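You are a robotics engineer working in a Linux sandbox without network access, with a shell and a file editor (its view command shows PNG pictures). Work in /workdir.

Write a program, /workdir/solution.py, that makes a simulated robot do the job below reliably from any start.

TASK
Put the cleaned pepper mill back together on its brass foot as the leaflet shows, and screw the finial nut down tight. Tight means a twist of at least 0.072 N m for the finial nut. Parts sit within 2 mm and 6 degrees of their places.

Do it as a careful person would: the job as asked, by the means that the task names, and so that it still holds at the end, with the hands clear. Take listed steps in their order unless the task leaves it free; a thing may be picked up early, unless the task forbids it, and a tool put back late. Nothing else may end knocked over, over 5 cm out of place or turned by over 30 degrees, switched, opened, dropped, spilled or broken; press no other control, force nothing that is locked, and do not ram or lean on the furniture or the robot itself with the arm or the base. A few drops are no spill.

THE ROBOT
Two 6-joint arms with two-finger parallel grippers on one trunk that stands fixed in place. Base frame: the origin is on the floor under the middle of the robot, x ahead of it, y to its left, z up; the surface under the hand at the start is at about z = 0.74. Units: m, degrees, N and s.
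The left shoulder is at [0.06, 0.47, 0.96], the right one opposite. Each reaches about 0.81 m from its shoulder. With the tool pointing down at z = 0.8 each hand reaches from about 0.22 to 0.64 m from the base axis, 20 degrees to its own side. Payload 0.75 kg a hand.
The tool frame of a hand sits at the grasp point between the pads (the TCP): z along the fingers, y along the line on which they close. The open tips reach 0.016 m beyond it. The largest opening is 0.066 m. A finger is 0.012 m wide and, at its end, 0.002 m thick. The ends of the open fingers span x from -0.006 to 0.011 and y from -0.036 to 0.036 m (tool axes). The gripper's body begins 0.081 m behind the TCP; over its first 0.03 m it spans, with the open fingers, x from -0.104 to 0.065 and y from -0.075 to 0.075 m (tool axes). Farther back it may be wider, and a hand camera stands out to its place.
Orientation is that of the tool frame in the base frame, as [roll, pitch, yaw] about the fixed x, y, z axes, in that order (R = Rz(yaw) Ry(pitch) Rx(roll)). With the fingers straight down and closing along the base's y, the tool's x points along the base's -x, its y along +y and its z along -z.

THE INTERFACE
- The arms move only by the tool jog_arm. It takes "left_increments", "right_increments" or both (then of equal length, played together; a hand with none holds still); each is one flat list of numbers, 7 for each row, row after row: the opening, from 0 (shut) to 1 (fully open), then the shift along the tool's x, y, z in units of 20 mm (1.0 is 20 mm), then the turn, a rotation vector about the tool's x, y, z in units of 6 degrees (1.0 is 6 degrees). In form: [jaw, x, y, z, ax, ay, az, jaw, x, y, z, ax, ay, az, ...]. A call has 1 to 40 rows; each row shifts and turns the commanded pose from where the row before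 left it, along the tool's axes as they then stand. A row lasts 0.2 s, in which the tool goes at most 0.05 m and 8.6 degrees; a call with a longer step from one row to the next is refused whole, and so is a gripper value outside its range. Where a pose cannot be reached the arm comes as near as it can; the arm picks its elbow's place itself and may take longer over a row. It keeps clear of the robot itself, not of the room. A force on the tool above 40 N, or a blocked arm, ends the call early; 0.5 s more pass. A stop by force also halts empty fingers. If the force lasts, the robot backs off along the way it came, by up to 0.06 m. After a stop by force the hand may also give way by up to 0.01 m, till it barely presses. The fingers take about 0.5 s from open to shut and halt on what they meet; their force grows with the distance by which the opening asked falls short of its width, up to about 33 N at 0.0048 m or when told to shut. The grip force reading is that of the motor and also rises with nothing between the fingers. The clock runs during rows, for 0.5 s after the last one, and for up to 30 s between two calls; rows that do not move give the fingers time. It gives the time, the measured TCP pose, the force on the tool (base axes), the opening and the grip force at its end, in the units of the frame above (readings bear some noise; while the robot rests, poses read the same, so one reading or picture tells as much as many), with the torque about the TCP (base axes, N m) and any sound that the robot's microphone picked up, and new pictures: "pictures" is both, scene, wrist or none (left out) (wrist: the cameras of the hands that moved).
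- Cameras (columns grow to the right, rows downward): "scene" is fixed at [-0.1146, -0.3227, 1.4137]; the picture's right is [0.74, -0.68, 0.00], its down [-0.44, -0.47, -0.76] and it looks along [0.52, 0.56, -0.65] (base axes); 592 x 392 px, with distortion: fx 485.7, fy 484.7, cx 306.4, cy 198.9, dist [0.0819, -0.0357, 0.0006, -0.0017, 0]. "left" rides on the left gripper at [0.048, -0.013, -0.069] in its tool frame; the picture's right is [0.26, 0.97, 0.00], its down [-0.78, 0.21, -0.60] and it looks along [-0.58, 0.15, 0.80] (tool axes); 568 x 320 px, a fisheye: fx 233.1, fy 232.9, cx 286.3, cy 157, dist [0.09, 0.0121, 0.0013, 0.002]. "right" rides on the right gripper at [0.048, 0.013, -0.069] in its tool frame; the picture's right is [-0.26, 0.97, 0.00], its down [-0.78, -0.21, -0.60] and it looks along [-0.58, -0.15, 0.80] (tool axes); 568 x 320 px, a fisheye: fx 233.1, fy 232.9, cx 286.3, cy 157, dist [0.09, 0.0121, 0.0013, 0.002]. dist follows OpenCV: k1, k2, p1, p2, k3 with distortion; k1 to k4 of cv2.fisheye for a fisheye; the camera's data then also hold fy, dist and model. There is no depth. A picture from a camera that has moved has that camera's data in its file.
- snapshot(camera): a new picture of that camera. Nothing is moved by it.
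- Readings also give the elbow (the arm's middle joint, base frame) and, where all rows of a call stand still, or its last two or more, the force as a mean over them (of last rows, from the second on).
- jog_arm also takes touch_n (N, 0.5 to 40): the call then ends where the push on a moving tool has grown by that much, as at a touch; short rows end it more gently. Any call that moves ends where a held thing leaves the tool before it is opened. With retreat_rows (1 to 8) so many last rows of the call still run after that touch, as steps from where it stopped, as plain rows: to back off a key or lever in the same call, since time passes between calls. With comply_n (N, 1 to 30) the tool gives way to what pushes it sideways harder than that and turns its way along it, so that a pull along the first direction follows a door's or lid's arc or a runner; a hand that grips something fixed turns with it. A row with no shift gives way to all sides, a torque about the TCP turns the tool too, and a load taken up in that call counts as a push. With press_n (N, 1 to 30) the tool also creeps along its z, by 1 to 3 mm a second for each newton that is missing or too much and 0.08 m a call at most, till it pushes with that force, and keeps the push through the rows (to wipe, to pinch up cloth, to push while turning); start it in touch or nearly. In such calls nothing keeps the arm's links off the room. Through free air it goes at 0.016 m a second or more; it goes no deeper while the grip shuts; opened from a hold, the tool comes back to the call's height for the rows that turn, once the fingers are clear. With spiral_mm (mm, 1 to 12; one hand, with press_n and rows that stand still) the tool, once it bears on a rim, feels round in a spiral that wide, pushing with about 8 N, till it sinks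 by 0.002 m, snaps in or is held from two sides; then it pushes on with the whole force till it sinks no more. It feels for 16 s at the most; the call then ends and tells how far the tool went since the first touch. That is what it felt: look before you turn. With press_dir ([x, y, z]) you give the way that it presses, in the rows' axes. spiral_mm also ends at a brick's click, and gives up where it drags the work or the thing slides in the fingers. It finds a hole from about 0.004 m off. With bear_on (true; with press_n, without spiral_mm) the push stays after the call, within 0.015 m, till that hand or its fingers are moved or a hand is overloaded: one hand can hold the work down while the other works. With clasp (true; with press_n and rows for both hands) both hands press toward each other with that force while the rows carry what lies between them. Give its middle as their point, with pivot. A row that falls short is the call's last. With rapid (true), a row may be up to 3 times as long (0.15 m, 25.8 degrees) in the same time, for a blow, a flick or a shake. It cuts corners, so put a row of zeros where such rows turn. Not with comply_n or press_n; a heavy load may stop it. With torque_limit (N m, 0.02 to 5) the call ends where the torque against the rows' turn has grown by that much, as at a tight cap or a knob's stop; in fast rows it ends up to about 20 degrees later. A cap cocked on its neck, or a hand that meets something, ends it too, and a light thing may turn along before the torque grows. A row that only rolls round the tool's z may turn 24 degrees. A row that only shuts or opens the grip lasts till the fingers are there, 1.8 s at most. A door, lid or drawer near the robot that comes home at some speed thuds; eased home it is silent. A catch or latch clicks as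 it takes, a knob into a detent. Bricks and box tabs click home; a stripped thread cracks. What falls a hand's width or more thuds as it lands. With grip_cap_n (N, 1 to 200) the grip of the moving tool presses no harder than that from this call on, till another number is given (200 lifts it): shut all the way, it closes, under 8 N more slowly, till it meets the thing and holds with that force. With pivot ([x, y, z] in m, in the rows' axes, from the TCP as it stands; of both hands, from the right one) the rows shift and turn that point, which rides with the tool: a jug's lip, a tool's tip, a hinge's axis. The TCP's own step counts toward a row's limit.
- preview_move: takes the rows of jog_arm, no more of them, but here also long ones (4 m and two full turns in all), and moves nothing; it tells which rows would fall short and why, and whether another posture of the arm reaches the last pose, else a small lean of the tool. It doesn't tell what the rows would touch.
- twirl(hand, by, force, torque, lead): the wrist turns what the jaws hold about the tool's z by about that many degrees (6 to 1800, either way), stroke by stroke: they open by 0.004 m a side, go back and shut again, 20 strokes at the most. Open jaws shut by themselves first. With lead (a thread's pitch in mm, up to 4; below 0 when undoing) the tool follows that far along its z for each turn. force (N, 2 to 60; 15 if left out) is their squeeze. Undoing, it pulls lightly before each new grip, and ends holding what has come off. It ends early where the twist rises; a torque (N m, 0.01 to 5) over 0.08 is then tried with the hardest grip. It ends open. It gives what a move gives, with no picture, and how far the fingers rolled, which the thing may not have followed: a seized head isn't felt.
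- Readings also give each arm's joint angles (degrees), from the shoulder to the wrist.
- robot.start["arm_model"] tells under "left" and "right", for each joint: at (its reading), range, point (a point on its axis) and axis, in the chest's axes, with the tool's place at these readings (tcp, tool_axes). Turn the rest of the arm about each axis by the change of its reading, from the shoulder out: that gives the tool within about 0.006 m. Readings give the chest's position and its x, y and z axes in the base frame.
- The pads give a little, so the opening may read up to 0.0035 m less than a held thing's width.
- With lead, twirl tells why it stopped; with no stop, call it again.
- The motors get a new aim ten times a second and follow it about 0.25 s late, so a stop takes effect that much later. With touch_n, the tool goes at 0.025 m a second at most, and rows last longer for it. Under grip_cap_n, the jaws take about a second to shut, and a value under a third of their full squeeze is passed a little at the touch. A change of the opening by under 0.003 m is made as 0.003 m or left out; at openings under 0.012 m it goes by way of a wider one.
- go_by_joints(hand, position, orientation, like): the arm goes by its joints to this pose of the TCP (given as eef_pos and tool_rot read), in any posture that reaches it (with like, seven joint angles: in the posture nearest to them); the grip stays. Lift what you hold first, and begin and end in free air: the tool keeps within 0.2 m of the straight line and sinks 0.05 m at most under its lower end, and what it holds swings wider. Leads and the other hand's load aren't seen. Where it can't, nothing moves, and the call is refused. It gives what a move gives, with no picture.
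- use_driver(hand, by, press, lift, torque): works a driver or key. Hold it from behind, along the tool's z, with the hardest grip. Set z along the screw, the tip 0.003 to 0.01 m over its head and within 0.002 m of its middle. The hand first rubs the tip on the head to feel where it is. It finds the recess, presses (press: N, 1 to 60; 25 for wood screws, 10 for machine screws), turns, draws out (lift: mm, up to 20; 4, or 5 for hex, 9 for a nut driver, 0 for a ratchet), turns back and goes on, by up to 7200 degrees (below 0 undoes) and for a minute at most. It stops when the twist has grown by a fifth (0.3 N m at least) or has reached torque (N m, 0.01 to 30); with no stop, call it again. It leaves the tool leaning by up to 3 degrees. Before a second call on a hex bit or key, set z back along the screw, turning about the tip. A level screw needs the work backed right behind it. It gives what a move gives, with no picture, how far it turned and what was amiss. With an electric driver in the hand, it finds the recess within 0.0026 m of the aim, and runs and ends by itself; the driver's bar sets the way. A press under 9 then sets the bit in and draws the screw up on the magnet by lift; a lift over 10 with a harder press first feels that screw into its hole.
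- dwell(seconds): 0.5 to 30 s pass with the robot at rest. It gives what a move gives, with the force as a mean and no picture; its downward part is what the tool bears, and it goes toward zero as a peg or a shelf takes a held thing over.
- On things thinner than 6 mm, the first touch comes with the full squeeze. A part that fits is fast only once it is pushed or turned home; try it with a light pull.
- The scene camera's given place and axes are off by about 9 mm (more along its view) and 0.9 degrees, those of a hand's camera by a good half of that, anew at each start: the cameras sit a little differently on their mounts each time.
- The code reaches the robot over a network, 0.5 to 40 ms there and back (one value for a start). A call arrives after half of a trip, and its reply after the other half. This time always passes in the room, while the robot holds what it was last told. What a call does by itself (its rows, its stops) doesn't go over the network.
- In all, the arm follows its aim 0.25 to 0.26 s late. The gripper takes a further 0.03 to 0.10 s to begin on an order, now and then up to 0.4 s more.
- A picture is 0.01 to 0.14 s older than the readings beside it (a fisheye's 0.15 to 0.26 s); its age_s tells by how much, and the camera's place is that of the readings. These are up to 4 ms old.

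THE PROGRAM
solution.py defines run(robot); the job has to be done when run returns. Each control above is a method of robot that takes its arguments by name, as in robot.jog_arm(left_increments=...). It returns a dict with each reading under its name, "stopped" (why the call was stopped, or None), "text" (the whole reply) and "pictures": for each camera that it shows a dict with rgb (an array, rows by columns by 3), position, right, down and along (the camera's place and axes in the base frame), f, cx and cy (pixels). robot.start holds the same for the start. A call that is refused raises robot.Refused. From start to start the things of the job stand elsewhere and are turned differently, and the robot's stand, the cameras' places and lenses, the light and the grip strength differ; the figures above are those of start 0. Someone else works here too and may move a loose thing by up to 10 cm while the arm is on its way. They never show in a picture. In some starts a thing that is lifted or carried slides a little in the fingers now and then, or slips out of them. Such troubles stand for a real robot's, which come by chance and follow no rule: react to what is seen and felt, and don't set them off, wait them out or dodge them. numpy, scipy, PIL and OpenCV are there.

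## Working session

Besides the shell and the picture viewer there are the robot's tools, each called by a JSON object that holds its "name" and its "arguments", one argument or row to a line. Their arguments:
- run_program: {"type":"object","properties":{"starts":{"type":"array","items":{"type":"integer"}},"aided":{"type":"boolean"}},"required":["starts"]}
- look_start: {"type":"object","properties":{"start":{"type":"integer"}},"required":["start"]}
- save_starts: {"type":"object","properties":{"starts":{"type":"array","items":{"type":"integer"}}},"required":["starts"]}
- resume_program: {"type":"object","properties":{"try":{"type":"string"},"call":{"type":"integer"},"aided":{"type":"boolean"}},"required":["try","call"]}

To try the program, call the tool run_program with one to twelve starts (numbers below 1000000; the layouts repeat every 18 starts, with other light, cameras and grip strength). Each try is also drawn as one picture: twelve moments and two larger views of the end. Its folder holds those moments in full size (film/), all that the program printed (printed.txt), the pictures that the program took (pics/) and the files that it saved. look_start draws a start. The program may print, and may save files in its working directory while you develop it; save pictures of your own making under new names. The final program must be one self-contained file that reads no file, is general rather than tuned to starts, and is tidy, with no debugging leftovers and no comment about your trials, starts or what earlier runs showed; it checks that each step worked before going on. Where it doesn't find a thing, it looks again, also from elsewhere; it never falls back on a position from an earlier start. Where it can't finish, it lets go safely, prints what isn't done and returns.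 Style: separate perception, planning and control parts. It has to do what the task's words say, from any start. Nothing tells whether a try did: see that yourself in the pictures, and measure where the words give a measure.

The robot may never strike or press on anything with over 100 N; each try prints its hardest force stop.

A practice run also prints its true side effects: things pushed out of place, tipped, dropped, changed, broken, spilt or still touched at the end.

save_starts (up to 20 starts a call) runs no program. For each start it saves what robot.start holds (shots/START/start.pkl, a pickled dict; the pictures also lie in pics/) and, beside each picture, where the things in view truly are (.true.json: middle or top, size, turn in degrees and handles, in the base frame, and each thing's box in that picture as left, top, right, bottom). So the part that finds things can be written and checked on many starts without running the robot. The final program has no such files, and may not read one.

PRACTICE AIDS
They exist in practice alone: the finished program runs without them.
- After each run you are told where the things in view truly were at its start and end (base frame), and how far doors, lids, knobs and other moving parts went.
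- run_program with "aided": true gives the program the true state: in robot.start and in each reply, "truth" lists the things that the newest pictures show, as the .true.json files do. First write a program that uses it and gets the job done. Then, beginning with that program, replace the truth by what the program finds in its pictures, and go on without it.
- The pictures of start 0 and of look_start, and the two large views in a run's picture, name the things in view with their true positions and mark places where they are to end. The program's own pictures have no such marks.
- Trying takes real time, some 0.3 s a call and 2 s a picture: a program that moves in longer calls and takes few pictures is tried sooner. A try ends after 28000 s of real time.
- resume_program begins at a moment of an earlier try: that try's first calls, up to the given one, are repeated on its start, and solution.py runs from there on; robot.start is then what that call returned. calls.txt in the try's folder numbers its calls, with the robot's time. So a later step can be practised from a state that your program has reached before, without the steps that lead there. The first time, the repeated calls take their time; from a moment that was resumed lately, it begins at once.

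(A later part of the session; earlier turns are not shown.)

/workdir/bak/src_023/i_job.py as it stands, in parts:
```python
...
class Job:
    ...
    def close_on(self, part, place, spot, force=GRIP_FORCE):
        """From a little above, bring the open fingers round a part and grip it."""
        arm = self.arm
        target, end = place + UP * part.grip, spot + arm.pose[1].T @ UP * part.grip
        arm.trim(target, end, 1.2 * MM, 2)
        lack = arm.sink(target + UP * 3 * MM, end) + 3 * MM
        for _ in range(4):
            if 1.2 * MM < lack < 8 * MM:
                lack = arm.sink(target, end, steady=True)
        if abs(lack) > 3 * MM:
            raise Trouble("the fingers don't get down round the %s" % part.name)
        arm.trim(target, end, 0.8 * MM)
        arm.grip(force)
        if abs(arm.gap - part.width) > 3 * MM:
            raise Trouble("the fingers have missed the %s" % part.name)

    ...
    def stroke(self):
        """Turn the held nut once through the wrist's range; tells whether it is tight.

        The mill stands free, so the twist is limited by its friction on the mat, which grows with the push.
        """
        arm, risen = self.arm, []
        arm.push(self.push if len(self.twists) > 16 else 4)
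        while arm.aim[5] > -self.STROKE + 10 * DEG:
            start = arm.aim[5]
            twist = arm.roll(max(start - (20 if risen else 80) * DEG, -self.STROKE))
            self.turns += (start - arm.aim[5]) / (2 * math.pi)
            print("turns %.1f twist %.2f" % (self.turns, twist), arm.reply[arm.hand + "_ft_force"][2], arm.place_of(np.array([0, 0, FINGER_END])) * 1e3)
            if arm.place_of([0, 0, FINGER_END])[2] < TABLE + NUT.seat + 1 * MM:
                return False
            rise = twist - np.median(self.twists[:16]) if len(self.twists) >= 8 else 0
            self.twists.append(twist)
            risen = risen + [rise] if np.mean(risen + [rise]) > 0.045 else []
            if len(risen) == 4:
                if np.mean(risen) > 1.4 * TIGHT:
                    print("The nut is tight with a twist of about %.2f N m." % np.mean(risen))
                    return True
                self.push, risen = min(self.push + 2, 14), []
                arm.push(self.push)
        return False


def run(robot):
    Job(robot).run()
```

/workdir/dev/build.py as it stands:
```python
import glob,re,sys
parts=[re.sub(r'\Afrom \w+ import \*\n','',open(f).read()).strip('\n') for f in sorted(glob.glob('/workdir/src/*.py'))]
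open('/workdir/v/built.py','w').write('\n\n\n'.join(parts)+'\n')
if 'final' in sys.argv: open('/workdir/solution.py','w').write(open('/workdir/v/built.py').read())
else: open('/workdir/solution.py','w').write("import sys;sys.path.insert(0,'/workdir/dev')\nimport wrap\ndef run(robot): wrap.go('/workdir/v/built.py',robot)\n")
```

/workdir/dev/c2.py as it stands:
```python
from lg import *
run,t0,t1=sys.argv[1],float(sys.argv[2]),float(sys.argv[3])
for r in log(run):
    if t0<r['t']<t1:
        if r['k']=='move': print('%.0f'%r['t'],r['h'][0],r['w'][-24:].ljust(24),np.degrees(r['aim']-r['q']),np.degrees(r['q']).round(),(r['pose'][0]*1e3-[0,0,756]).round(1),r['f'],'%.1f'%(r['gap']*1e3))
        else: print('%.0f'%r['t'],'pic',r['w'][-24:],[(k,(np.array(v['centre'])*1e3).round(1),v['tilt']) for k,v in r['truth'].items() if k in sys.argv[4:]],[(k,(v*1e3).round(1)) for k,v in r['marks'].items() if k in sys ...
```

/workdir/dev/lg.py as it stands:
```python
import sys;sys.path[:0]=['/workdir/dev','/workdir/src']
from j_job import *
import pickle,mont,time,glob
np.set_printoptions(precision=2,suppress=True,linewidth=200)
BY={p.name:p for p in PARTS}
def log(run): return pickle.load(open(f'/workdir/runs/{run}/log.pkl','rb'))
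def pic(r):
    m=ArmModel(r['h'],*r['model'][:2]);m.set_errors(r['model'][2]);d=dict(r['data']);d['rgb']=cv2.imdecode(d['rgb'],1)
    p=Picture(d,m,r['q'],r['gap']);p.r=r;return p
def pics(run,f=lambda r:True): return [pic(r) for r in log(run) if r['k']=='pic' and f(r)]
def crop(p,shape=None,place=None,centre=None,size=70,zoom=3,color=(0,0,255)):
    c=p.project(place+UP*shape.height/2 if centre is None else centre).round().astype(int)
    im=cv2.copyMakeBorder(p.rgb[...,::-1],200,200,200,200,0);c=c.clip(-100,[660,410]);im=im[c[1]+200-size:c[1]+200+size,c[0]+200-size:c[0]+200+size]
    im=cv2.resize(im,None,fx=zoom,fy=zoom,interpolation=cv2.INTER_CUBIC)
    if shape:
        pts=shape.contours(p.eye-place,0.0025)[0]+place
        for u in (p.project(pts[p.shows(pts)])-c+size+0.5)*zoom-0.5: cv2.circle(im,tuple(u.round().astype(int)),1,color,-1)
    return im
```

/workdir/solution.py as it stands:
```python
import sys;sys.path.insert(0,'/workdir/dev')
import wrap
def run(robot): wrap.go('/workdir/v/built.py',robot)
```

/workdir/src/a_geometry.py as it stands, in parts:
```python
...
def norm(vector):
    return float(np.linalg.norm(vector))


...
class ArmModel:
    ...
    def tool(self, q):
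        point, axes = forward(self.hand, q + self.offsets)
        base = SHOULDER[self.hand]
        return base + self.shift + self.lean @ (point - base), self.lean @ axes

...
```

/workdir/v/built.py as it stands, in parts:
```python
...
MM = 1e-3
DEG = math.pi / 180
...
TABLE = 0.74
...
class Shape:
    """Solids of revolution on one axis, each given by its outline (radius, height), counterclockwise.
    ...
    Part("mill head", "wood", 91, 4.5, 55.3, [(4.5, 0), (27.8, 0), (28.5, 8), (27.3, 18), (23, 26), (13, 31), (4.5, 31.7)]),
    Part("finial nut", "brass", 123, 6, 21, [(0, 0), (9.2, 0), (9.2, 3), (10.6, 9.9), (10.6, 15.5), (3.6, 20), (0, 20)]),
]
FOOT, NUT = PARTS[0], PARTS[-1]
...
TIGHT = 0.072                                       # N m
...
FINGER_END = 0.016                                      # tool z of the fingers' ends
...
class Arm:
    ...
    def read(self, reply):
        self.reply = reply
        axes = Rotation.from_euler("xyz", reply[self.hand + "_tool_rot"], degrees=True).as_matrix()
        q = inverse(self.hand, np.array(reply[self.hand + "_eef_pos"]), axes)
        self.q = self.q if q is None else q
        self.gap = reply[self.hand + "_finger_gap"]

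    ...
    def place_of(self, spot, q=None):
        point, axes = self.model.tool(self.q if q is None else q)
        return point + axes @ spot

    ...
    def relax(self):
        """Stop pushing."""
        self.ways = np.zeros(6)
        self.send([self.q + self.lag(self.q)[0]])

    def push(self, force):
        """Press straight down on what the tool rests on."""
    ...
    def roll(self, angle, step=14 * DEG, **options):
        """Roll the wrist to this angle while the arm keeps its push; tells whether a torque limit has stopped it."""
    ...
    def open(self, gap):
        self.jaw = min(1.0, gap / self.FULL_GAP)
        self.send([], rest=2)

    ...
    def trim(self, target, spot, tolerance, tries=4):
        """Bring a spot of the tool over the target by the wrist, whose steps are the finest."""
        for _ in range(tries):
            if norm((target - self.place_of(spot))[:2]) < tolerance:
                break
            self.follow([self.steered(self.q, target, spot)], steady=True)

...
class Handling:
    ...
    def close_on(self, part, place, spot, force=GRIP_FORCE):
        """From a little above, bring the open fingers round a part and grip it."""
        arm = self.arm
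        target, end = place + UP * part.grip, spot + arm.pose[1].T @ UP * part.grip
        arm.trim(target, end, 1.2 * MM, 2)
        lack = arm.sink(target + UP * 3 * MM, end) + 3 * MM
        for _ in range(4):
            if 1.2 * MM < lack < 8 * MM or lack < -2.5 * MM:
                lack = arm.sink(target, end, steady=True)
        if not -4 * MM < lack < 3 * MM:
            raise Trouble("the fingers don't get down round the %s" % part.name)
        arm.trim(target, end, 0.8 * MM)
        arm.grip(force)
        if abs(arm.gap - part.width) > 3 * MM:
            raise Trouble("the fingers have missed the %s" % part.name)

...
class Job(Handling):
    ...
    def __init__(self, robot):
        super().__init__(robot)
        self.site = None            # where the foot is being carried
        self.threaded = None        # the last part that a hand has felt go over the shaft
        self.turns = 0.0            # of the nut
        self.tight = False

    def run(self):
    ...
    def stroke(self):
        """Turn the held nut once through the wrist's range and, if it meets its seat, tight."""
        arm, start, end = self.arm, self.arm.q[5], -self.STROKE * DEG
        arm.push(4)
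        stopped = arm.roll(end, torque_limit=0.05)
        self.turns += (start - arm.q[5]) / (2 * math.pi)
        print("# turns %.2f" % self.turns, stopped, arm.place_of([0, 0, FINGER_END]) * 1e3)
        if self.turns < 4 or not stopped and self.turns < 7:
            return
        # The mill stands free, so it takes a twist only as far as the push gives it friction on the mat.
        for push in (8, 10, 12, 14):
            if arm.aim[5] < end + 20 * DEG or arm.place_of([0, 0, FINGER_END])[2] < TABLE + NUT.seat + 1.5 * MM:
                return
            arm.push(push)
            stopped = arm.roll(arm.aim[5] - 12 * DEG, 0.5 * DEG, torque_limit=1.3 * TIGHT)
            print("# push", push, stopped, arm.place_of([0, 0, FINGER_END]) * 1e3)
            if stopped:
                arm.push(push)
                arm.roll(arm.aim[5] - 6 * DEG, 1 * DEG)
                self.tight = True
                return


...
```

{"name": "run_program", "arguments": {
  "starts": [1,5,7,8],
  "aided": true
}}

```text
start 1: the program ran to its end; ended at 803 s after 547 calls; force stops 0; side effects: none; picture: runs/024_start1/film.png
truly, at the start (base frame, m): mill foot middle [0.447, 0.105, 0.807], turned -99.0 degrees; cone burr middle [0.224, 0.123, 0.749], turned 37.0 degrees; ring burr middle [0.236, 0.198, 0.747], turned -37.0 degrees; spring middle [0.423, -0.086, 0.748], turned -62.0 degrees; shaft guide middle [0.282, 0.063, 0.744], turned 82.0 degrees; tall barrel middle [0.318, 0.16, 0.764], turned -7.0 degrees; brass band middle [0.432, -0.024, 0.746], turned -116.0 degrees; short barrel middle [0.328, -0.104, 0.754], turned -179.0 degrees; drive plate middle [0.275, 0.286, 0.746], turned 174.0 degrees; mill head middle [0.371, 0.249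, 0.756], turned -124.0 degrees; finial nut middle [0.412, 0.37, 0.75], turned 13.0 degrees; pepper mill leaflet middle [0.614, 0.09, 0.873], turned -91.0 degrees
truly, at the end (base frame, m): mill foot middle [0.245, -0.027, 0.807], turned -133.0 degrees; tall barrel middle [0.245, -0.027, 0.776], turned -35.0 degrees; brass band middle [0.245, -0.027, 0.8], turned -148.0 degrees; short barrel middle [0.244, -0.028, 0.815], turned 144.0 degrees; mill head middle [0.246, -0.027, 0.847], turned -164.0 degrees; finial nut middle [0.245, -0.027, 0.873], turned 79.0 degrees; blue napkin middle [0.35, -0.461, 0.759], its own corners [[0.266, -0.463, 0.75], [0.344, -0.569, 0.742], [0.392, -0.362, 0.76], [0.32, -0.343, 0.743]], 21% lying open; folded orange t-shirt middle [0.312, 0.765, 0.771], turned -89.0 degrees; folded orange t-shirt middle [0.315, 0.769, 0.75], turned -91.0 degrees
  ! 334 fit/align ['heard: thud', 'stopped in row 8 (left hand): the held thing left the tool; the commanded pose is now the measured one']
334 Trying again, since the left arm stopped: stopped in row 8 (left hand): the held thing left the tool; the commanded pose is now the measured one.
  ! 779 tighten/stroke/roll ['stopped in row 20 (left hand): the torque grew by the amount asked; the commanded pose is now the measured one']
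  ! 783 tighten/stroke/roll ['stopped in row 6 (left hand): the torque grew by the amount asked; the commanded pose is now the measured one']
803 The mill is together and its nut is tight.
calls 547

start 5: the program ran to its end; ended at 769 s after 540 calls; force stops 0; side effects: none; picture: runs/024_start5/film.png
truly, at the start (base frame, m): mill foot middle [0.563, -0.039, 0.807], turned 46.0 degrees; cone burr middle [0.435, 0.026, 0.749], turned 116.0 degrees; ring burr middle [0.48, 0.334, 0.747], turned 68.0 degrees; spring middle [0.492, 0.157, 0.748], turned 176.0 degrees; shaft guide middle [0.449, 0.263, 0.744], turned 70.0 degrees; tall barrel middle [0.561, 0.415, 0.764], turned 175.0 degrees; brass band middle [0.372, -0.081, 0.746], turned 94.0 degrees; short barrel middle [0.417, 0.098, 0.754], turned -79.0 degrees; drive plate middle [0.332, 0.079, 0.746], turned -112.0 degrees; mill head middle [0.513, 0.097, 0.756], turned -11.0 degrees; finial nut middle [0.519, 0.25, 0.75], turned -137.0 degrees; pepper mill leaflet middle [0.731, 0.221, 0.873], turned -91.0 degrees; blue napkin middle [0.45, -0.361, 0.759], its own corners [[0.366, -0.364, 0.75], [0.444, -0.469, 0.742], [0.492, -0.262, 0.76], [0.419, -0.243, 0.743]], 21% lying open
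truly, at the end (base frame, m): mill foot middle [0.334, 0.0, 0.807], turned 40.0 degrees; tall barrel middle [0.334, 0.0, 0.776], turned 9.0 degrees; brass band middle [0.334, 0.001, 0.8], turned -174.0 degrees; short barrel middle [0.334, 0.001, 0.815], turned -129.0 degrees; mill head middle [0.334, 0.0, 0.847], turned -52.0 degrees; finial nut middle [0.334, 0.0, 0.873], turned 119.0 degrees; blue napkin middle [0.45, -0.361, 0.759], its own corners [[0.366, -0.364, 0.75], [0.444, -0.469, 0.742], [0.492, -0.262, 0.76], [0.419, -0.243, 0.743]], 21% lying open
  ! 749 tighten/stroke/roll ['stopped in row 11 (left hand): the torque grew by the amount asked; the commanded pose is now the measured one']
  ! 752 tighten/stroke/roll ['stopped in row 4 (left hand): the torque grew by the amount asked; the commanded pose is now the measured one']
769 The mill is together and its nut is tight.
calls 540

start 7: the program ran to its end; ended at 808 s after 565 calls; force stops 0; side effects: none; picture: runs/024_start7/film.png
truly, at the start (base frame, m): mill foot middle [0.461, 0.131, 0.807], turned 164.0 degrees; cone burr middle [0.287, 0.088, 0.749], turned -9.0 degrees; ring burr middle [0.41, -0.006, 0.747], turned -31.0 degrees; spring middle [0.544, 0.133, 0.748], turned -127.0 degrees; shaft guide middle [0.338, 0.049, 0.744], turned -15.0 degrees; tall barrel middle [0.381, 0.217, 0.764], turned 94.0 degrees; brass band middle [0.303, -0.151, 0.746], turned -91.0 degrees; short barrel middle [0.426, -0.171, 0.754], turned -139.0 degrees; drive plate middle [0.538, -0.116, 0.746], turned 119.0 degrees; mill head middle [0.328, 0.316, 0.756], turned 150.0 degrees; finial nut middle [0.523, 0.22, 0.75], turned -154.0 degrees; blue napkin middle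 [0.4, -0.411, 0.759], its own corners [[0.316, -0.413, 0.75], [0.394, -0.519, 0.742], [0.442, -0.312, 0.76], [0.37, -0.293, 0.743]], 21% lying open; pepper mill leaflet middle [0.679, 0.126, 0.873], turned -91.0 degrees
truly, at the end (base frame, m): mill foot middle [0.295, -0.035, 0.807], turned 119.0 degrees; tall barrel middle [0.295, -0.036, 0.776], turned -7.0 degrees; brass band middle [0.295, -0.036, 0.8], turned -82.0 degrees; short barrel middle [0.295, -0.036, 0.815], turned -117.0 degrees; mill head middle [0.295, -0.036, 0.847], turned 70.0 degrees; finial nut middle [0.295, -0.035, 0.873], turned -14.0 degrees; blue napkin middle [0.4, -0.411, 0.759], its own corners [[0.316, -0.413, 0.75], [0.394, -0.519, 0.742], [0.442, -0.312, 0.76], [0.37, -0.293, 0.743]], 21% lying open
216 Trying again, since the fingers don't get down round the spring.
  ! 764 tighten/stroke/roll ['stopped in row 20 (left hand): the torque grew by the amount asked; the commanded pose is now the measured one']
  ! 788 tighten/stroke/roll ['stopped in row 5 (left hand): the torque grew by the amount asked; the commanded pose is now the measured one']
808 The mill is together and its nut is tight.
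calls 565

start 8: the program ran to its end; ended at 803 s after 555 calls; force stops 0; side effects: none; picture: runs/024_start8/film.png
truly, at the start (base frame, m): mill foot middle [0.292, 0.102, 0.807], turned 14.0 degrees; cone burr middle [0.238, 0.218, 0.749], turned 63.0 degrees; ring burr middle [0.418, 0.163, 0.747], turned -15.0 degrees; spring middle [0.482, 0.246, 0.748], turned 3.0 degrees; shaft guide middle [0.316, -0.088, 0.744], turned -21.0 degrees; tall barrel middle [0.316, 0.315, 0.764], turned 85.0 degrees; brass band middle [0.446, 0.072, 0.746], turned -176.0 degrees; short barrel middle [0.382, -0.195, 0.754], turned 82.0 degrees; drive plate middle [0.453, -0.032, 0.746], turned -108.0 degrees; mill head middle [0.519, 0.369, 0.756], turned -113.0 degrees; finial nut middle [0.405, 0.29, 0.75], turned 95.0 degrees; pepper mill leaflet middle [0.624, 0.09, 0.873], turned -90.0 degrees
truly, at the end (base frame, m): mill foot middle [0.23, 0.006, 0.807], turned 23.0 degrees; tall barrel middle [0.23, 0.005, 0.776], turned 108.0 degrees; brass band middle [0.231, 0.005, 0.8], turned -113.0 degrees; short barrel middle [0.231, 0.005, 0.815], turned 63.0 degrees; mill head middle [0.231, 0.006, 0.847], turned -103.0 degrees; finial nut middle [0.23, 0.006, 0.873], turned 167.0 degrees; blue napkin middle [0.35, -0.461, 0.759], its own corners [[0.266, -0.464, 0.75], [0.344, -0.569, 0.742], [0.392, -0.362, 0.76], [0.319, -0.343, 0.743]], 21% lying open
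140 Trying again, since the ring burr is not where it was.
  ! 775 tighten/stroke/roll ['stopped in row 21 (left hand): the torque grew by the amount asked; the commanded pose is now the measured one']
  ! 782 tighten/stroke/roll ['stopped in row 16 (left hand): the torque grew by the amount asked; the commanded pose is now the measured one']
803 The mill is together and its nut is tight.
calls 555
```

```bash
cd /workdir/runs; for s in 1 5 7 8; do echo == $s; grep -E "rise" 024_start$s/trace.txt | awk '{printf "%s %s %s; ", $4,$(NF-1),$NF}'; echo; grep -E "turns|push" 024_start$s/trace.txt | cut -c1-70 | tail -6; done; cd ../dev; python c2.py 024_start7 200 217 spring | cut -c1-200
```

```text
== 1
cone -1.2 0.56; ring 0.5 0.86; spring -2.0 0.67; shaft 4.4 1.09; shaft -0.2 1.06; tall -1.0 0.65; brass -1.0 1.00; short -5.5 0.72; drive 0.6 0.59; mill 1.7 0.76; finial 3.3 0.83; finial -0.6 0.87; 
681 # turns 2.67 False [238.2 -28.2 868.8]
705 # turns 3.56 False [238.2 -28.  869.9]
730 # turns 4.44 False [237.  -26.  867.3]
757 # turns 5.33 False [237.8 -26.8 868.1]
779 # turns 6.08 True [236.3 -25.6 868. ]
783 # push 8 True [236.3 -25.5 867.9]
== 5
cone -2.9 0.55; ring -0.4 0.93; spring -0.6 0.79; shaft 1.5 1.09; tall -0.4 0.81; brass 0.1 1.00; short -1.9 0.93; drive 1.4 0.83; mill 0.1 0.87; finial 4.8 0.75; finial -0.7 0.75; 
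659 # turns 3.57 False [337.6  -1.  868.4]
683 # turns 4.46 False [337.3  -0.5 869.2]
707 # turns 5.36 False [336.5   0.2 867.5]
730 # turns 6.25 False [336.2   0.7 868.3]
749 # turns 6.62 True [335.2   2.1 866.3]
752 # push 8 True [335.2   2.1 866.3]
== 7
cone -1.3 0.58; ring 1.1 1.28; spring -1.2 0.75; shaft 1.3 1.11; tall -0.6 0.77; brass 0.6 1.07; short 0.6 1.11; drive 1.9 1.09; mill 0.2 0.78; finial 3.8 0.78; finial 0.0 0.75; 
719 # turns 4.44 False [292.6 -35.4 866.7]
742 # turns 5.33 False [293.4 -36.  868.3]
764 # turns 6.06 True [292.5 -36.3 869.1]
773 # push 8 False [292.3 -35.9 867.3]
784 # push 10 False [292.6 -35.7 864.9]
788 # push 12 True [292.3 -35.5 863.5]
== 8
cone -0.2 0.49; ring 0.5 0.86; spring 0.2 0.69; shaft -0.1 0.83; tall -0.8 0.68; brass -1.5 0.80; short -0.7 0.80; drive 1.6 0.86; mill 0.5 0.62; finial 4.7 0.73; finial 0.3 0.74; 
670 # turns 2.65 False [235.4   4.2 870.5]
696 # turns 3.54 False [236.2   3.3 870.5]
721 # turns 4.42 False [234.3   4.8 869.8]
747 # turns 5.31 False [233.4   7.1 866.1]
775 # turns 6.08 True [233.8   6.6 864.9]
782 # push 8 True [233.9   6.6 864.8]
200 r fit/fetch/take/use/park  [-0.35 -0.91 -0.1   0.21 -0.14 -0.37] [  1. -16. 111.   0.  86.  -1.] [ 330.  -470.2  284.2] [7.5, -0.2, 3.2] 65.8
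205 l fit/fetch/take           [ 0.07 -1.68  1.28  0.05 -1.18 -0.29] [  35.   53.   24.    1.  102. -105.] [521.1 140.7 204.1] [-15.7, 10.3, -4.1] 32.2
208 l fit/fetch/take           [-0.38 -0.75 -0.85  0.11 -0.1  -0.12] [  35.   60.   39.    1.   80. -105.] [537.4 129.7  53.6] [-17.7, 11.8, 1.3] 32.2
208 pic it/fetch/take/sight/look [('spring', array([544., 133., 748.]), 0)] [('spring', array([540.7, 133.9, 740. ]))]
210 l fit/fetch/take/line      [-0.29 -0.35 -1.04  0.12  0.69  0.22] [  35.   63.   41.    1.   75. -104.] [537.  130.6  15.3] [-0.2, 0.1, 3.9] 32.2
210 pic it/fetch/take/sight/look [('spring', array([544., 133., 748.]), 0)] [('spring', array([540.9, 133.7, 740. ]))]
211 l fetch/take/close_on/trim [-0.26 -0.71 -0.87 -0.07  0.35  0.11] [  35.   63.   41.    1.   75. -104.] [538.2 130.9  12.4] [-3.2, 1.7, 3.2] 32.2
212 l fetch/take/close_on/sink [-0.18 -0.33 -1.05 -0.06  0.39  0.2 ] [  35.   63.   41.    1.   74. -104.] [539.6 129.4   8.6] [2.8, -3.4, 2.1] 32.2
213 l fetch/take/close_on/sink [-0.12 -0.12 -1.25 -0.08  0.68  0.18] [  35.   63.   42.    1.   73. -104.] [539.9 129.8   6.2] [2.1, -1.3, 2.8] 32.2
214 l fetch/take/close_on/sink [-0.13 -0.37 -1.52  0.01  0.72  0.19] [  35.   64.   42.    1.   74. -104.] [536.8 131.6   1.1] [-13.0, 8.1, 2.4] 32.2
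215 l fetch/take/close_on/sink [-0.11 -2.61 -0.31  0.06 -0.34  0.19] [  35.   64.   41.    1.   74. -104.] [541.9 128.    8.8] [-2.4, 0.7, -4.2] 32.2
216 l fetch/take/close_on/sink [-0.04 -1.52  0.49  0.03 -0.37  0.1 ] [  35.   65.   40.    2.   75. -104.] [537.3 131.7  -1.8] [-16.9, 11.6, 3.0] 31.9
216 l recover/relax            [ 0.05 -1.72  0.95 -0.07 -0.97  0.13] [  35.   65.   38.    2.   76. -104.] [539.9 130.2   3. ] [-18.2, 11.8, 2.9] 32.2
```

View /workdir/runs/024_start1/film.png

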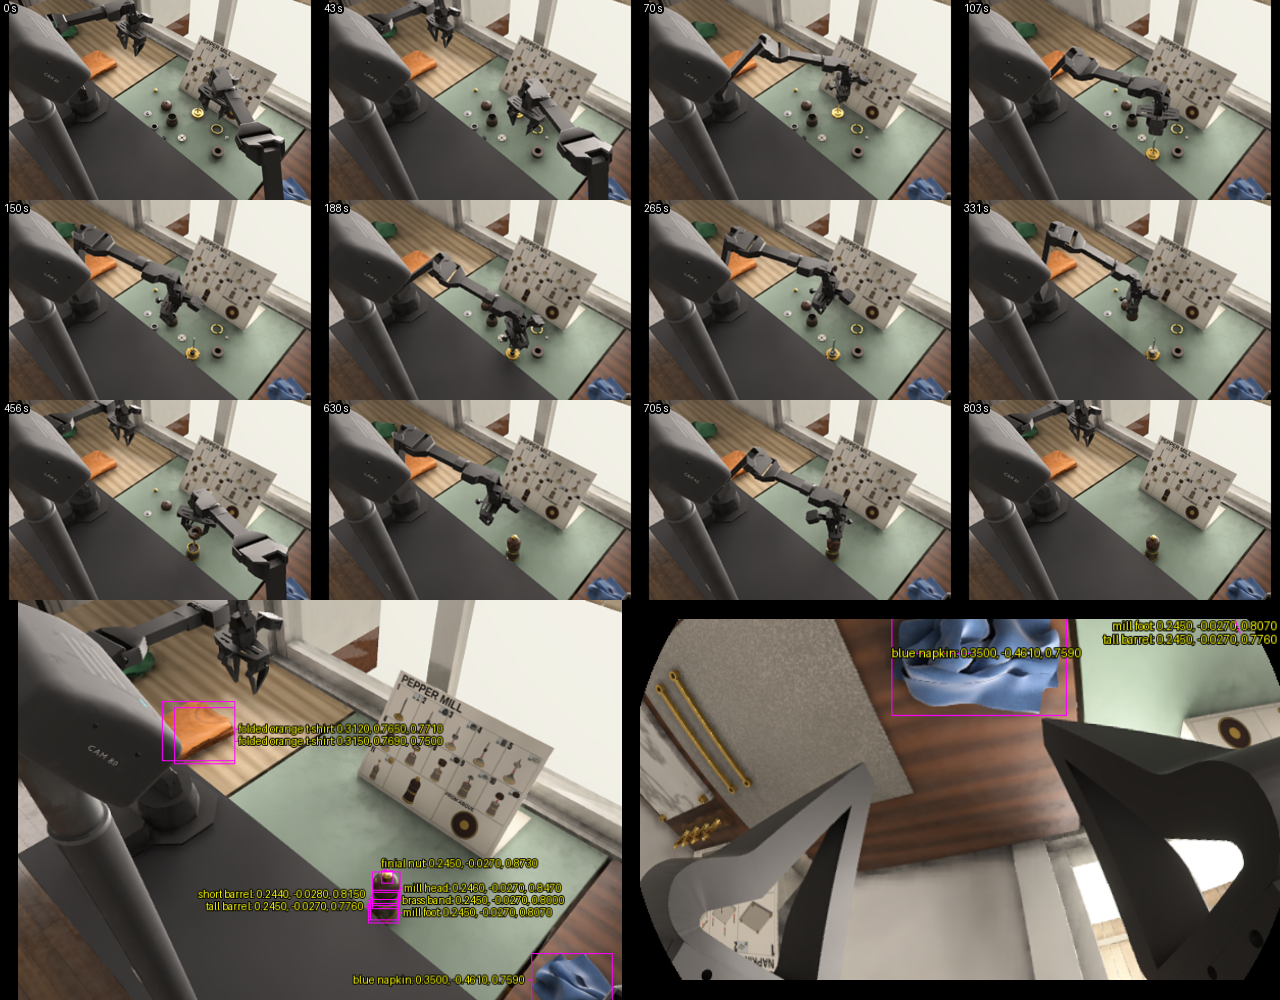

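```bash
cd /workdir; python - <<'E'
def sub(path,old,new,count=1):
    s=open(path).read(); assert old in s,(path,old); open(path,'w').write(s.replace(old,new,count))
p='src/j_job.py'
sub(p,'''arm.aim[5] < end + 20 * DEG or arm.place_of([0, 0, FINGER_END])[2] < TABLE + NUT.seat + 1.5 * MM''','''arm.aim[5] < end + 22 * DEG or arm.place_of([0, 0, FINGER_END])[2] < TABLE + NUT.seat + 3.5 * MM''')
sub(p,'''arm.roll(arm.aim[5] - 12 * DEG, 0.5 * DEG, torque''','''arm.roll(arm.aim[5] - 15 * DEG, 1.5 * DEG, torque''')
sub(p,'''arm.roll(arm.aim[5] - 6 * DEG, 1 * DEG)''','''arm.roll(arm.aim[5] - 6 * DEG, 1.5 * DEG)''')
sub(p,'''        for push in (8, 10, 12, 14):
''','''        while not self.tight:
''')
sub(p,'''            arm.push(push)
            stopped = arm.roll(arm.aim[5] - 15 * DEG, 1.5 * DEG, torque_limit=1.3 * TIGHT)
            print("# push", push, stopped, arm.place_of([0, 0, FINGER_END]) * 1e3)
            if stopped:
                arm.push(push)
                arm.roll(arm.aim[5] - 6 * DEG, 1.5 * DEG)
                self.tight = True
                return
''','''            arm.push(self.push)
            self.tight = arm.roll(arm.aim[5] - 15 * DEG, 1.5 * DEG, torque_limit=1.3 * TIGHT)
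            print("# push", self.push, self.tight, arm.place_of([0, 0, FINGER_END]) * 1e3)
            self.push = min(self.push + 2 * (not self.tight), 16)
        arm.push(self.push)
        arm.roll(arm.aim[5] - 6 * DEG, 1.5 * DEG)
''')
sub(p,'''        self.tight = False
''','''        self.push = 8               # N, on the nut in its last turn
        self.tight = False
''')
sub('src/b_parts.py','"brass", 123, 6, 21','"brass", 123, 7, 21')
p='src/i_handling.py'
sub(p,'''            if 1.2 * MM < lack < 8 * MM or lack < -2.5 * MM:
''','''            if 1.2 * MM < lack < 8 * MM:
''')
sub(p,'''        if not -4 * MM < lack < 3 * MM:
''','''        if lack > 3 * MM:
''')
sub(p,'''        arm.trim(target, end, 0.8 * MM)
''','''        if lack < -2 * MM:
            arm.relax()
        arm.trim(target, end, 0.8 * MM)
''')
s=open('dev/build.py').read()
s=s.replace("open('/workdir/solution.py','w').write(open('/workdir/v/built.py').read())","open('/workdir/solution.py','w').write(re.sub(r'(?m)^ *print\\(\"# .*\\n','',open('/workdir/v/built.py').read()))")
open('dev/build.py','w').write(s)
E
python dev/build.py final; grep -n "print" solution.py; python -c "import solution"
```

```text
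1419:            print("The mill is together and its nut is tight.")
1433:                print("Trying again, since %s." % trouble)
1444:        print("Giving up, since %s. Not done: %s." % (trouble, ", ".join(undone) or "clear the hands away"))
```

{"name": "run_program", "arguments": {
  "starts": [27,28]
}}

```text
start 27: the program ran to its end; ended at 864 s after 621 calls; force stops 0; side effects: none; picture: runs/025_start27/film.png
truly, at the start (base frame, m): mill foot middle [0.514, 0.109, 0.807], turned 105.0 degrees; cone burr middle [0.464, -0.013, 0.749], turned -139.0 degrees; ring burr middle [0.402, 0.025, 0.747], turned 134.0 degrees; spring middle [0.352, 0.061, 0.748], turned -91.0 degrees; shaft guide middle [0.527, 0.018, 0.744], turned 50.0 degrees; tall barrel middle [0.398, 0.251, 0.764], turned -172.0 degrees; brass band middle [0.327, -0.142, 0.746], turned -107.0 degrees; short barrel middle [0.435, -0.081, 0.754], turned 0.0 degrees; drive plate middle [0.431, 0.117, 0.746], turned -180.0 degrees; mill head middle [0.35, 0.351, 0.756], turned 124.0 degrees; finial nut middle [0.286, 0.435, 0.75], turned 39.0 degrees; pepper mill leaflet middle [0.674, 0.14, 0.873], turned -90.0 degrees
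truly, at the end (base frame, m): mill foot middle [0.287, -0.005, 0.807], turned 116.0 degrees; tall barrel middle [0.287, -0.005, 0.776], turned 151.0 degrees; brass band middle [0.287, -0.006, 0.8], turned -99.0 degrees; short barrel middle [0.288, -0.006, 0.815], turned 12.0 degrees; mill head middle [0.287, -0.004, 0.847], turned 75.0 degrees; finial nut middle [0.287, -0.005, 0.873], turned 89.0 degrees; blue napkin middle [0.4, -0.411, 0.759], its own corners [[0.316, -0.414, 0.75], [0.394, -0.519, 0.742], [0.442, -0.312, 0.76], [0.369, -0.293, 0.743]], 21% lying open; folded orange t-shirt middle [0.362, 0.815, 0.771], turned -89.0 degrees; folded orange t-shirt middle [0.365, 0.819, 0.75], turned -91.0 degrees
Trying again, since the left arm stopped: stopped in row 5 (left hand): the held thing left the tool; the commanded pose is now the measured one.
The mill is together and its nut is tight.

start 28: the program ran to its end; ended at 286 s after 230 calls; force stops 0; side effects: none; picture: runs/025_start28/film.png
truly, at the start (base frame, m): mill foot middle [0.294, -0.085, 0.807], turned -21.0 degrees; cone burr middle [0.356, 0.029, 0.749], turned 101.0 degrees; ring burr middle [0.465, 0.098, 0.747], turned 130.0 degrees; spring middle [0.319, 0.003, 0.748], turned -96.0 degrees; shaft guide middle [0.46, 0.182, 0.744], turned -124.0 degrees; tall barrel middle [0.511, 0.278, 0.764], turned 8.0 degrees; brass band middle [0.467, -0.121, 0.746], turned 9.0 degrees; short barrel middle [0.531, -0.034, 0.754], turned 166.0 degrees; drive plate middle [0.311, 0.107, 0.746], turned -93.0 degrees; mill head middle [0.434, 0.383, 0.756], turned -130.0 degrees; finial nut middle [0.46, 0.028, 0.75], turned -168.0 degrees; pepper mill leaflet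 middle [0.684, 0.137, 0.873], turned -90.0 degrees; blue napkin middle [0.4, -0.411, 0.759], its own corners [[0.316, -0.413, 0.75], [0.394, -0.519, 0.742], [0.442, -0.312, 0.76], [0.37, -0.293, 0.743]], 21% lying open
truly, at the end (base frame, m): mill foot middle [0.288, 0.21, 0.807], turned -3.0 degrees; cone burr middle [0.363, 0.016, 0.751], turned 17.0 degrees; ring burr middle [0.465, 0.098, 0.747], turned 130.0 degrees; spring middle [0.319, 0.003, 0.748], turned -96.0 degrees; shaft guide middle [0.46, 0.182, 0.744], turned -124.0 degrees; tall barrel middle [0.511, 0.278, 0.764], turned 8.0 degrees; brass band middle [0.467, -0.121, 0.746], turned 9.0 degrees; short barrel middle [0.531, -0.034, 0.754], turned 166.0 degrees; drive plate middle [0.311, 0.107, 0.746], turned -93.0 degrees; mill head middle [0.434, 0.383, 0.756], turned -130.0 degrees; finial nut middle [0.46, 0.028, 0.75], turned -168.0 degrees; blue napkin middle [0.4, -0.411, 0.759], its own corners [[0.316, -0.413, 0.75], [0.394, -0.519, 0.742], [0.442, -0.312, 0.76], [0.37, -0.293, 0.743]], 21% lying open; folded orange t-shirt middle [0.362, 0.815, 0.771], turned -89.0 degrees; folded orange t-shirt middle [0.365, 0.82, 0.75], turned -91.0 degrees
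Trying again, since the left arm stopped: stopped in row 5 (left hand): the held thing left the tool; the commanded pose is now the measured one.
Trying again, since the fingers have missed the cone burr.
Trying again, since the fingers have missed the cone burr.
Trying again, since the fingers have missed the cone burr.
Trying again, since the fingers have missed the cone burr.
Trying again, since the fingers have missed the cone burr.
Trying again, since the fingers have missed the cone burr.
Giving up, since the fingers have missed the cone burr. Not done: fit the cone burr, fit the ring burr, fit the spring, fit the shaft guide, fit the tall barrel, fit the brass band, fit the short barrel, fit the drive plate, fit the mill head, fit the finial nut, tighten the nut.
```

```bash
cd /workdir; cp solution.py bak/solution_025.py; cp -r src bak/src_025; cat runs/025_start28/calls.txt | sed -n '95,135p' | cut -c1-150; ls runs/025_start28/pics | tail -30 | tr '\n' ' '
```

```text
95 121.3 s snapshot
96 123.2 s jog_arm
97 123.9 s go_by_joints
98 125.0 s jog_arm
99 125.0 s snapshot
100 128.9 s jog_arm
101 129.6 s go_by_joints
102 130.7 s jog_arm
103 130.7 s snapshot
104 134.6 s jog_arm
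105 135.3 s go_by_joints
106 136.4 s jog_arm
107 136.5 s snapshot
108 138.9 s jog_arm
109 139.6 s go_by_joints
110 140.8 s jog_arm
111 140.8 s snapshot
112 142.5 s jog_arm
113 143.2 s go_by_joints
114 145.1 s jog_arm
115 145.1 s snapshot
116 146.8 s jog_arm
117 146.8 s snapshot
118 147.9 s jog_arm
119 149.0 s jog_arm
120 149.9 s jog_arm
121 150.8 s jog_arm
122 151.8 s jog_arm
123 152.7 s jog_arm
124 154.8 s jog_arm
125 155.7 s jog_arm
126 156.8 s jog_arm
127 161.8 s jog_arm
128 162.5 s go_by_joints
129 162.5 s snapshot
130 163.6 s jog_arm
131 164.3 s go_by_joints
132 166.2 s jog_arm
133 166.2 s snapshot
134 167.9 s jog_arm
135 167.9 s snapshot
175_left.json 175_left.png 177_left.json 177_left.png 188_left.json 188_left.png 193_left.json 193_left.png 195_left.json 195_left.png 207_left.json 207_left.png 212_left.json 212_left.png 214_left.json 214_left.png 224_left.json 224_left.png 228_left.json 228_left.png 230_left.json 230_left.png 241_left.json 241_left.png 245_left.json 245_left.png 247_left.json 247_left.png 259_left.json 259_left.png 
```

View /workdir/runs/025_start28/film.png

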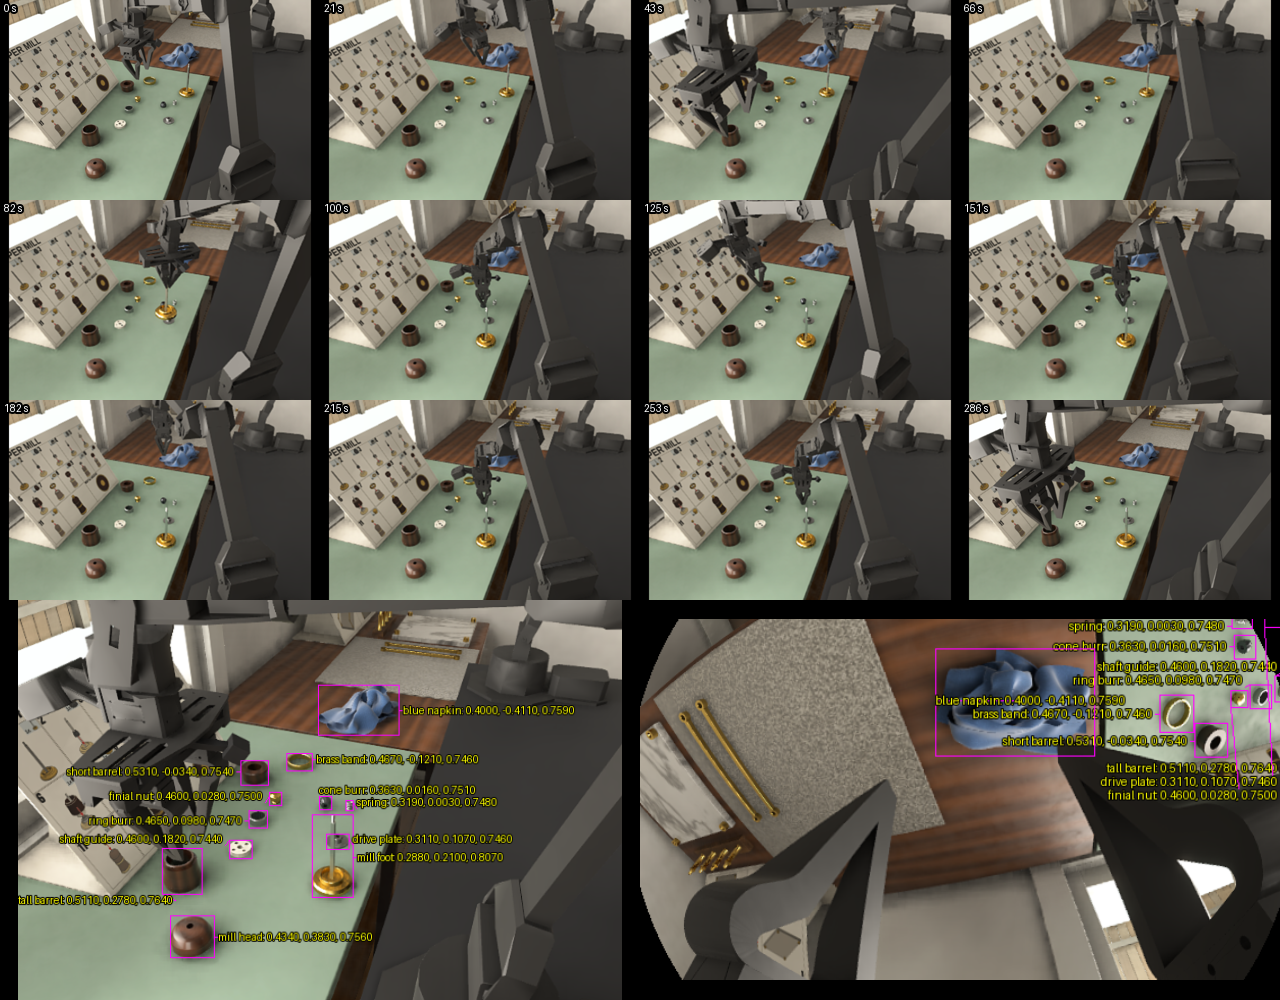

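```bash
cd /workdir/dev; cat > c4.py <<'E'
from lg import *
ims=[]
for run in sorted(glob.glob('/workdir/runs/023_*')):
    run=run.split('/')[-1]
    for p in pics(run):
        pt=p.tool[0]
        for k,t in p.r['truth'].items():
            if k in BY and t['tilt']>10 and norm((pt-t['centre'])[:2])<0.02 and pt[2]<0.85:
                im=crop(p,centre=np.array(t['centre']),size=45 if BY[k].radius<0.02 else 70,zoom=3);im=cv2.resize(im,(210,210),interpolation=cv2.INTER_AREA)
                cv2.putText(im,'%s %s %d'%(run[9:],k[:10],t['tilt']),(2,12),0,0.42,(0,0,255));ims.append(im)
                last=t
print(last,len(ims))
while len(ims)%6: ims.append(ims[0]*0)
cv2.imwrite('../v/a.png',np.vstack([np.hstack(ims[i:i+6]) for i in range(0,len(ims),6)]))
E
python c4.py
```

```text
{'name': 'spring', 'centre': [0.516, 0.599, 0.747], 'size': [0.014, 0.014, 0.016], 'yaw': -156.0, 'tilt': 90, 'foot_top_z': [0.737, 0.756]} 30
```

View /workdir/v/a.png

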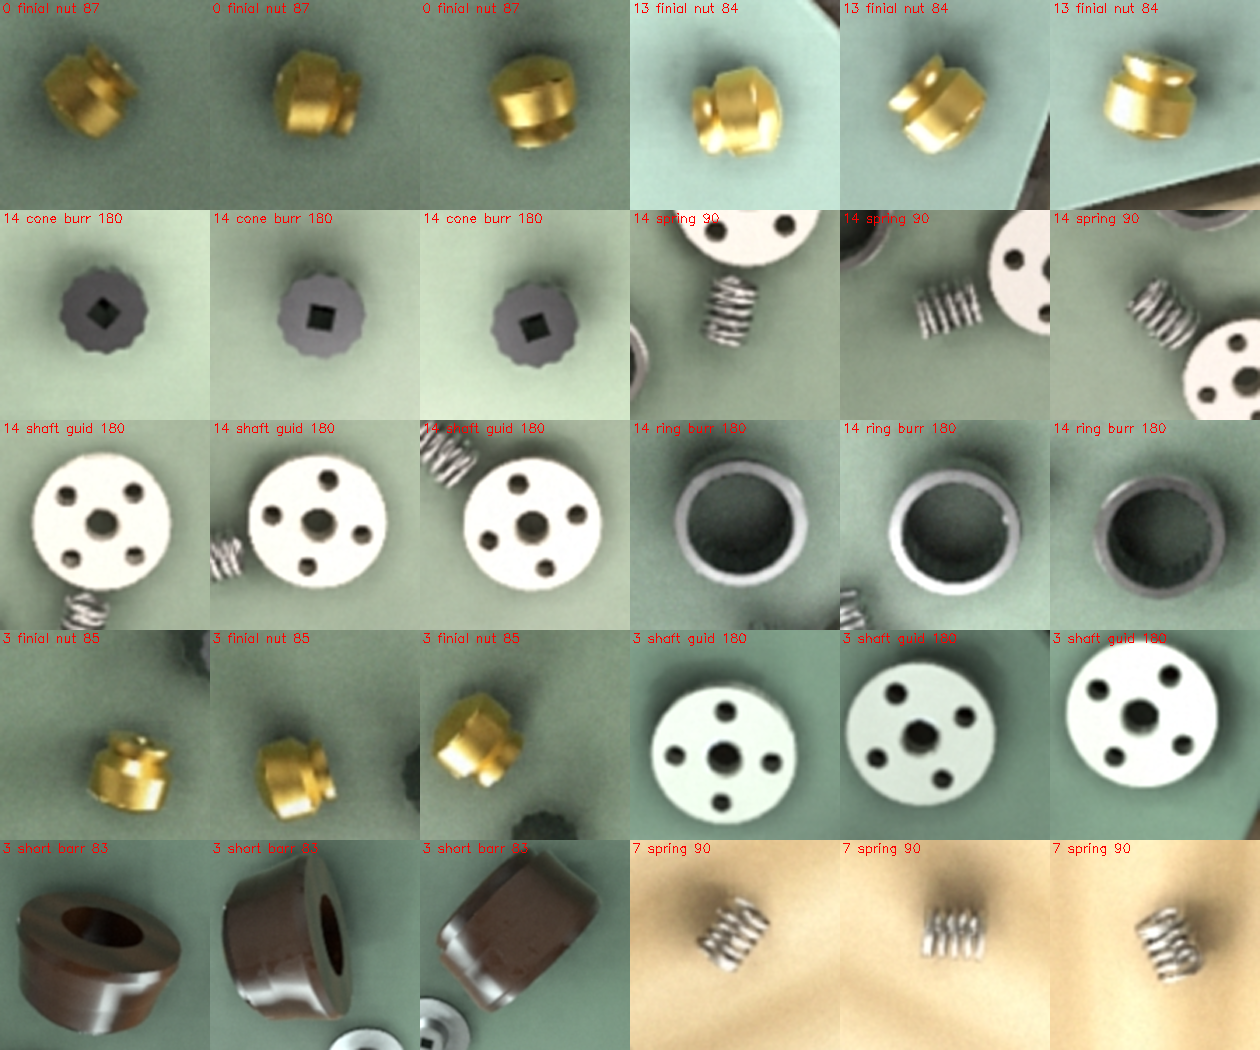

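```bash
cd /workdir/dev; cat > c5.py <<'E'
from lg import *
ims=[]
for run in ('023_start14','023_start3','024_start7'):
    P=pics(run,lambda r:r['w'].endswith('take/sight/look'))
    for k in ('ring burr','brass band','shaft guide'):
        for p in P:
            t=p.r['truth'].get(k);pt=p.tool[0]
            if t and norm((pt-t['centre'])[:2])<0.02 and t['tilt']<5:
                im=crop(p,centre=np.array(t['centre']),size=55 if BY[k].radius<0.02 else 85,zoom=3);im=cv2.resize(im,(210,210),interpolation=cv2.INTER_AREA)
                im=(255*(im/255)**0.7).astype(np.uint8)
                cv2.putText(im,'%s %s %d'%(run[9:],k[:10],t['tilt']),(2,12),0,0.42,(0,0,255));ims.append(im)
ims=ims[:18]
while len(ims)%6: ims.append(ims[0]*0)
big=[]
for p in pics('023_start14'):
    t=p.r['truth'].get('ring burr');pt=p.tool[0]
    if t and t['tilt']>10 and norm((pt-t['centre'])[:2])<0.05 and pt[2]<0.85:
        im=crop(p,centre=np.array(t['centre']),size=45,zoom=3);im=cv2.resize(im,(210,210),interpolation=cv2.INTER_AREA);big.append((255*(im/255)**0.7).astype(np.uint8))
ims+=(big+[ims[0]*0]*6)[:6]
cv2.imwrite('../v/a.png',np.vstack([np.hstack(ims[i:i+6]) for i in range(0,len(ims),6)]))
E
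python c5.py
```

```text
(no output)
```

View /workdir/v/a.png

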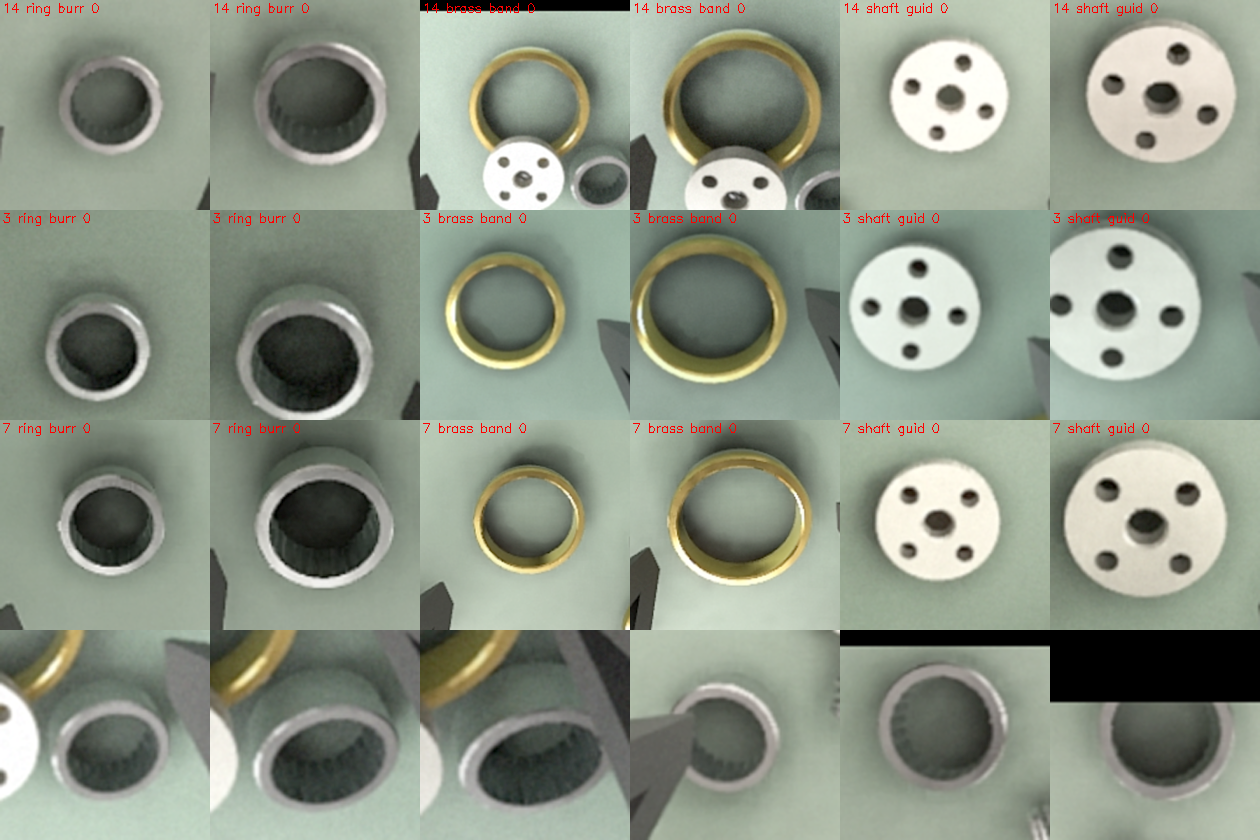

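```bash
cd /workdir; cat > dev/c6.py <<'E'
from lg import *
from scipy.spatial import ConvexHull
SHAFT=np.array([(0,12),(3.5,12),(3.5,121),(2.5,121),(2.5,134),(0,134)])*MM
for p in PARTS:
    O=p.outline
    if p is NUT: O=np.array([(0,0),(9.2,0),(9.2,2.5),(6.5,5),(10.6,9.9),(10.6,15.5),(3.6,20),(0,20)])*MM
    S=Shape([O]+([SHAFT] if p is FOOT else []))
    m=np.zeros((1500,400),np.uint8)
    for o in S.outlines: cv2.fillPoly(m,[np.round(o/1e-4).astype(np.int32)],1)
    z,r=np.nonzero(m);com=(z*r).sum()/r.sum()*1e-4
    A=np.concatenate(S.outlines);P=np.r_[A,A*[-1,1]];H=P[ConvexHull(P).vertices]
    out=[]
    for a,b in zip(H,np.roll(H,-1,0)):
        d=(b-a)/norm(b-a);n=np.array([d[1],-d[0]])
        if n[0]<-1e-6: continue
        t=(np.array([0,com])-a)@d
        out.append('%.0f(%.1f,%.1f)'%(np.degrees(math.atan2(n[0],-n[1])),t*1e3,(norm(b-a)-t)*1e3))
    print(p.name,'com %.1f'%(com*1e3),*out)
E
cd dev; python c6.py
```

```text
mill foot com 13.4 103(12.7,117.1) 180(2.5,2.5) 0(30.0,30.0) 80(8.0,-0.4)
cone burr com 7.3 0(11.0,11.0) 96(8.4,-1.4) 105(3.0,7.3) 180(7.6,7.6)
ring burr com 6.8 0(15.8,15.8) 90(6.8,6.4) 180(15.8,15.8)
spring com 7.7 0(6.8,6.8) 90(7.7,7.7) 180(6.8,6.8)
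shaft guide com 3.9 0(18.5,18.5) 90(3.9,3.9) 180(18.5,18.5)
tall barrel com 20.4 0(28.3,28.3) 91(20.9,-2.9) 97(6.0,17.2) 108(-12.1,18.7) 180(23.0,23.0)
brass band com 5.8 91(2.3,5.0) 180(26.3,26.3) 0(25.4,25.4) 76(-0.7,4.7)
short barrel com 15.3 180(26.9,26.9) 0(23.0,23.0) 66(4.5,-0.2) 85(9.2,15.7)
drive plate com 3.5 0(19.5,19.5) 90(3.5,-1.5) 139(15.7,-1.5) 180(8.8,8.8)
mill head com 13.6 0(27.8,27.8) 85(11.1,-3.1) 97(8.9,1.2) 118(9.0,0.1) 153(15.0,-3.8) 175(11.5,-3.0) 180(4.5,4.5)
finial nut com 9.9 0(9.2,9.2) 82(8.5,1.5) 90(-0.0,5.6) 147(5.9,2.5) 180(3.6,3.6)
```

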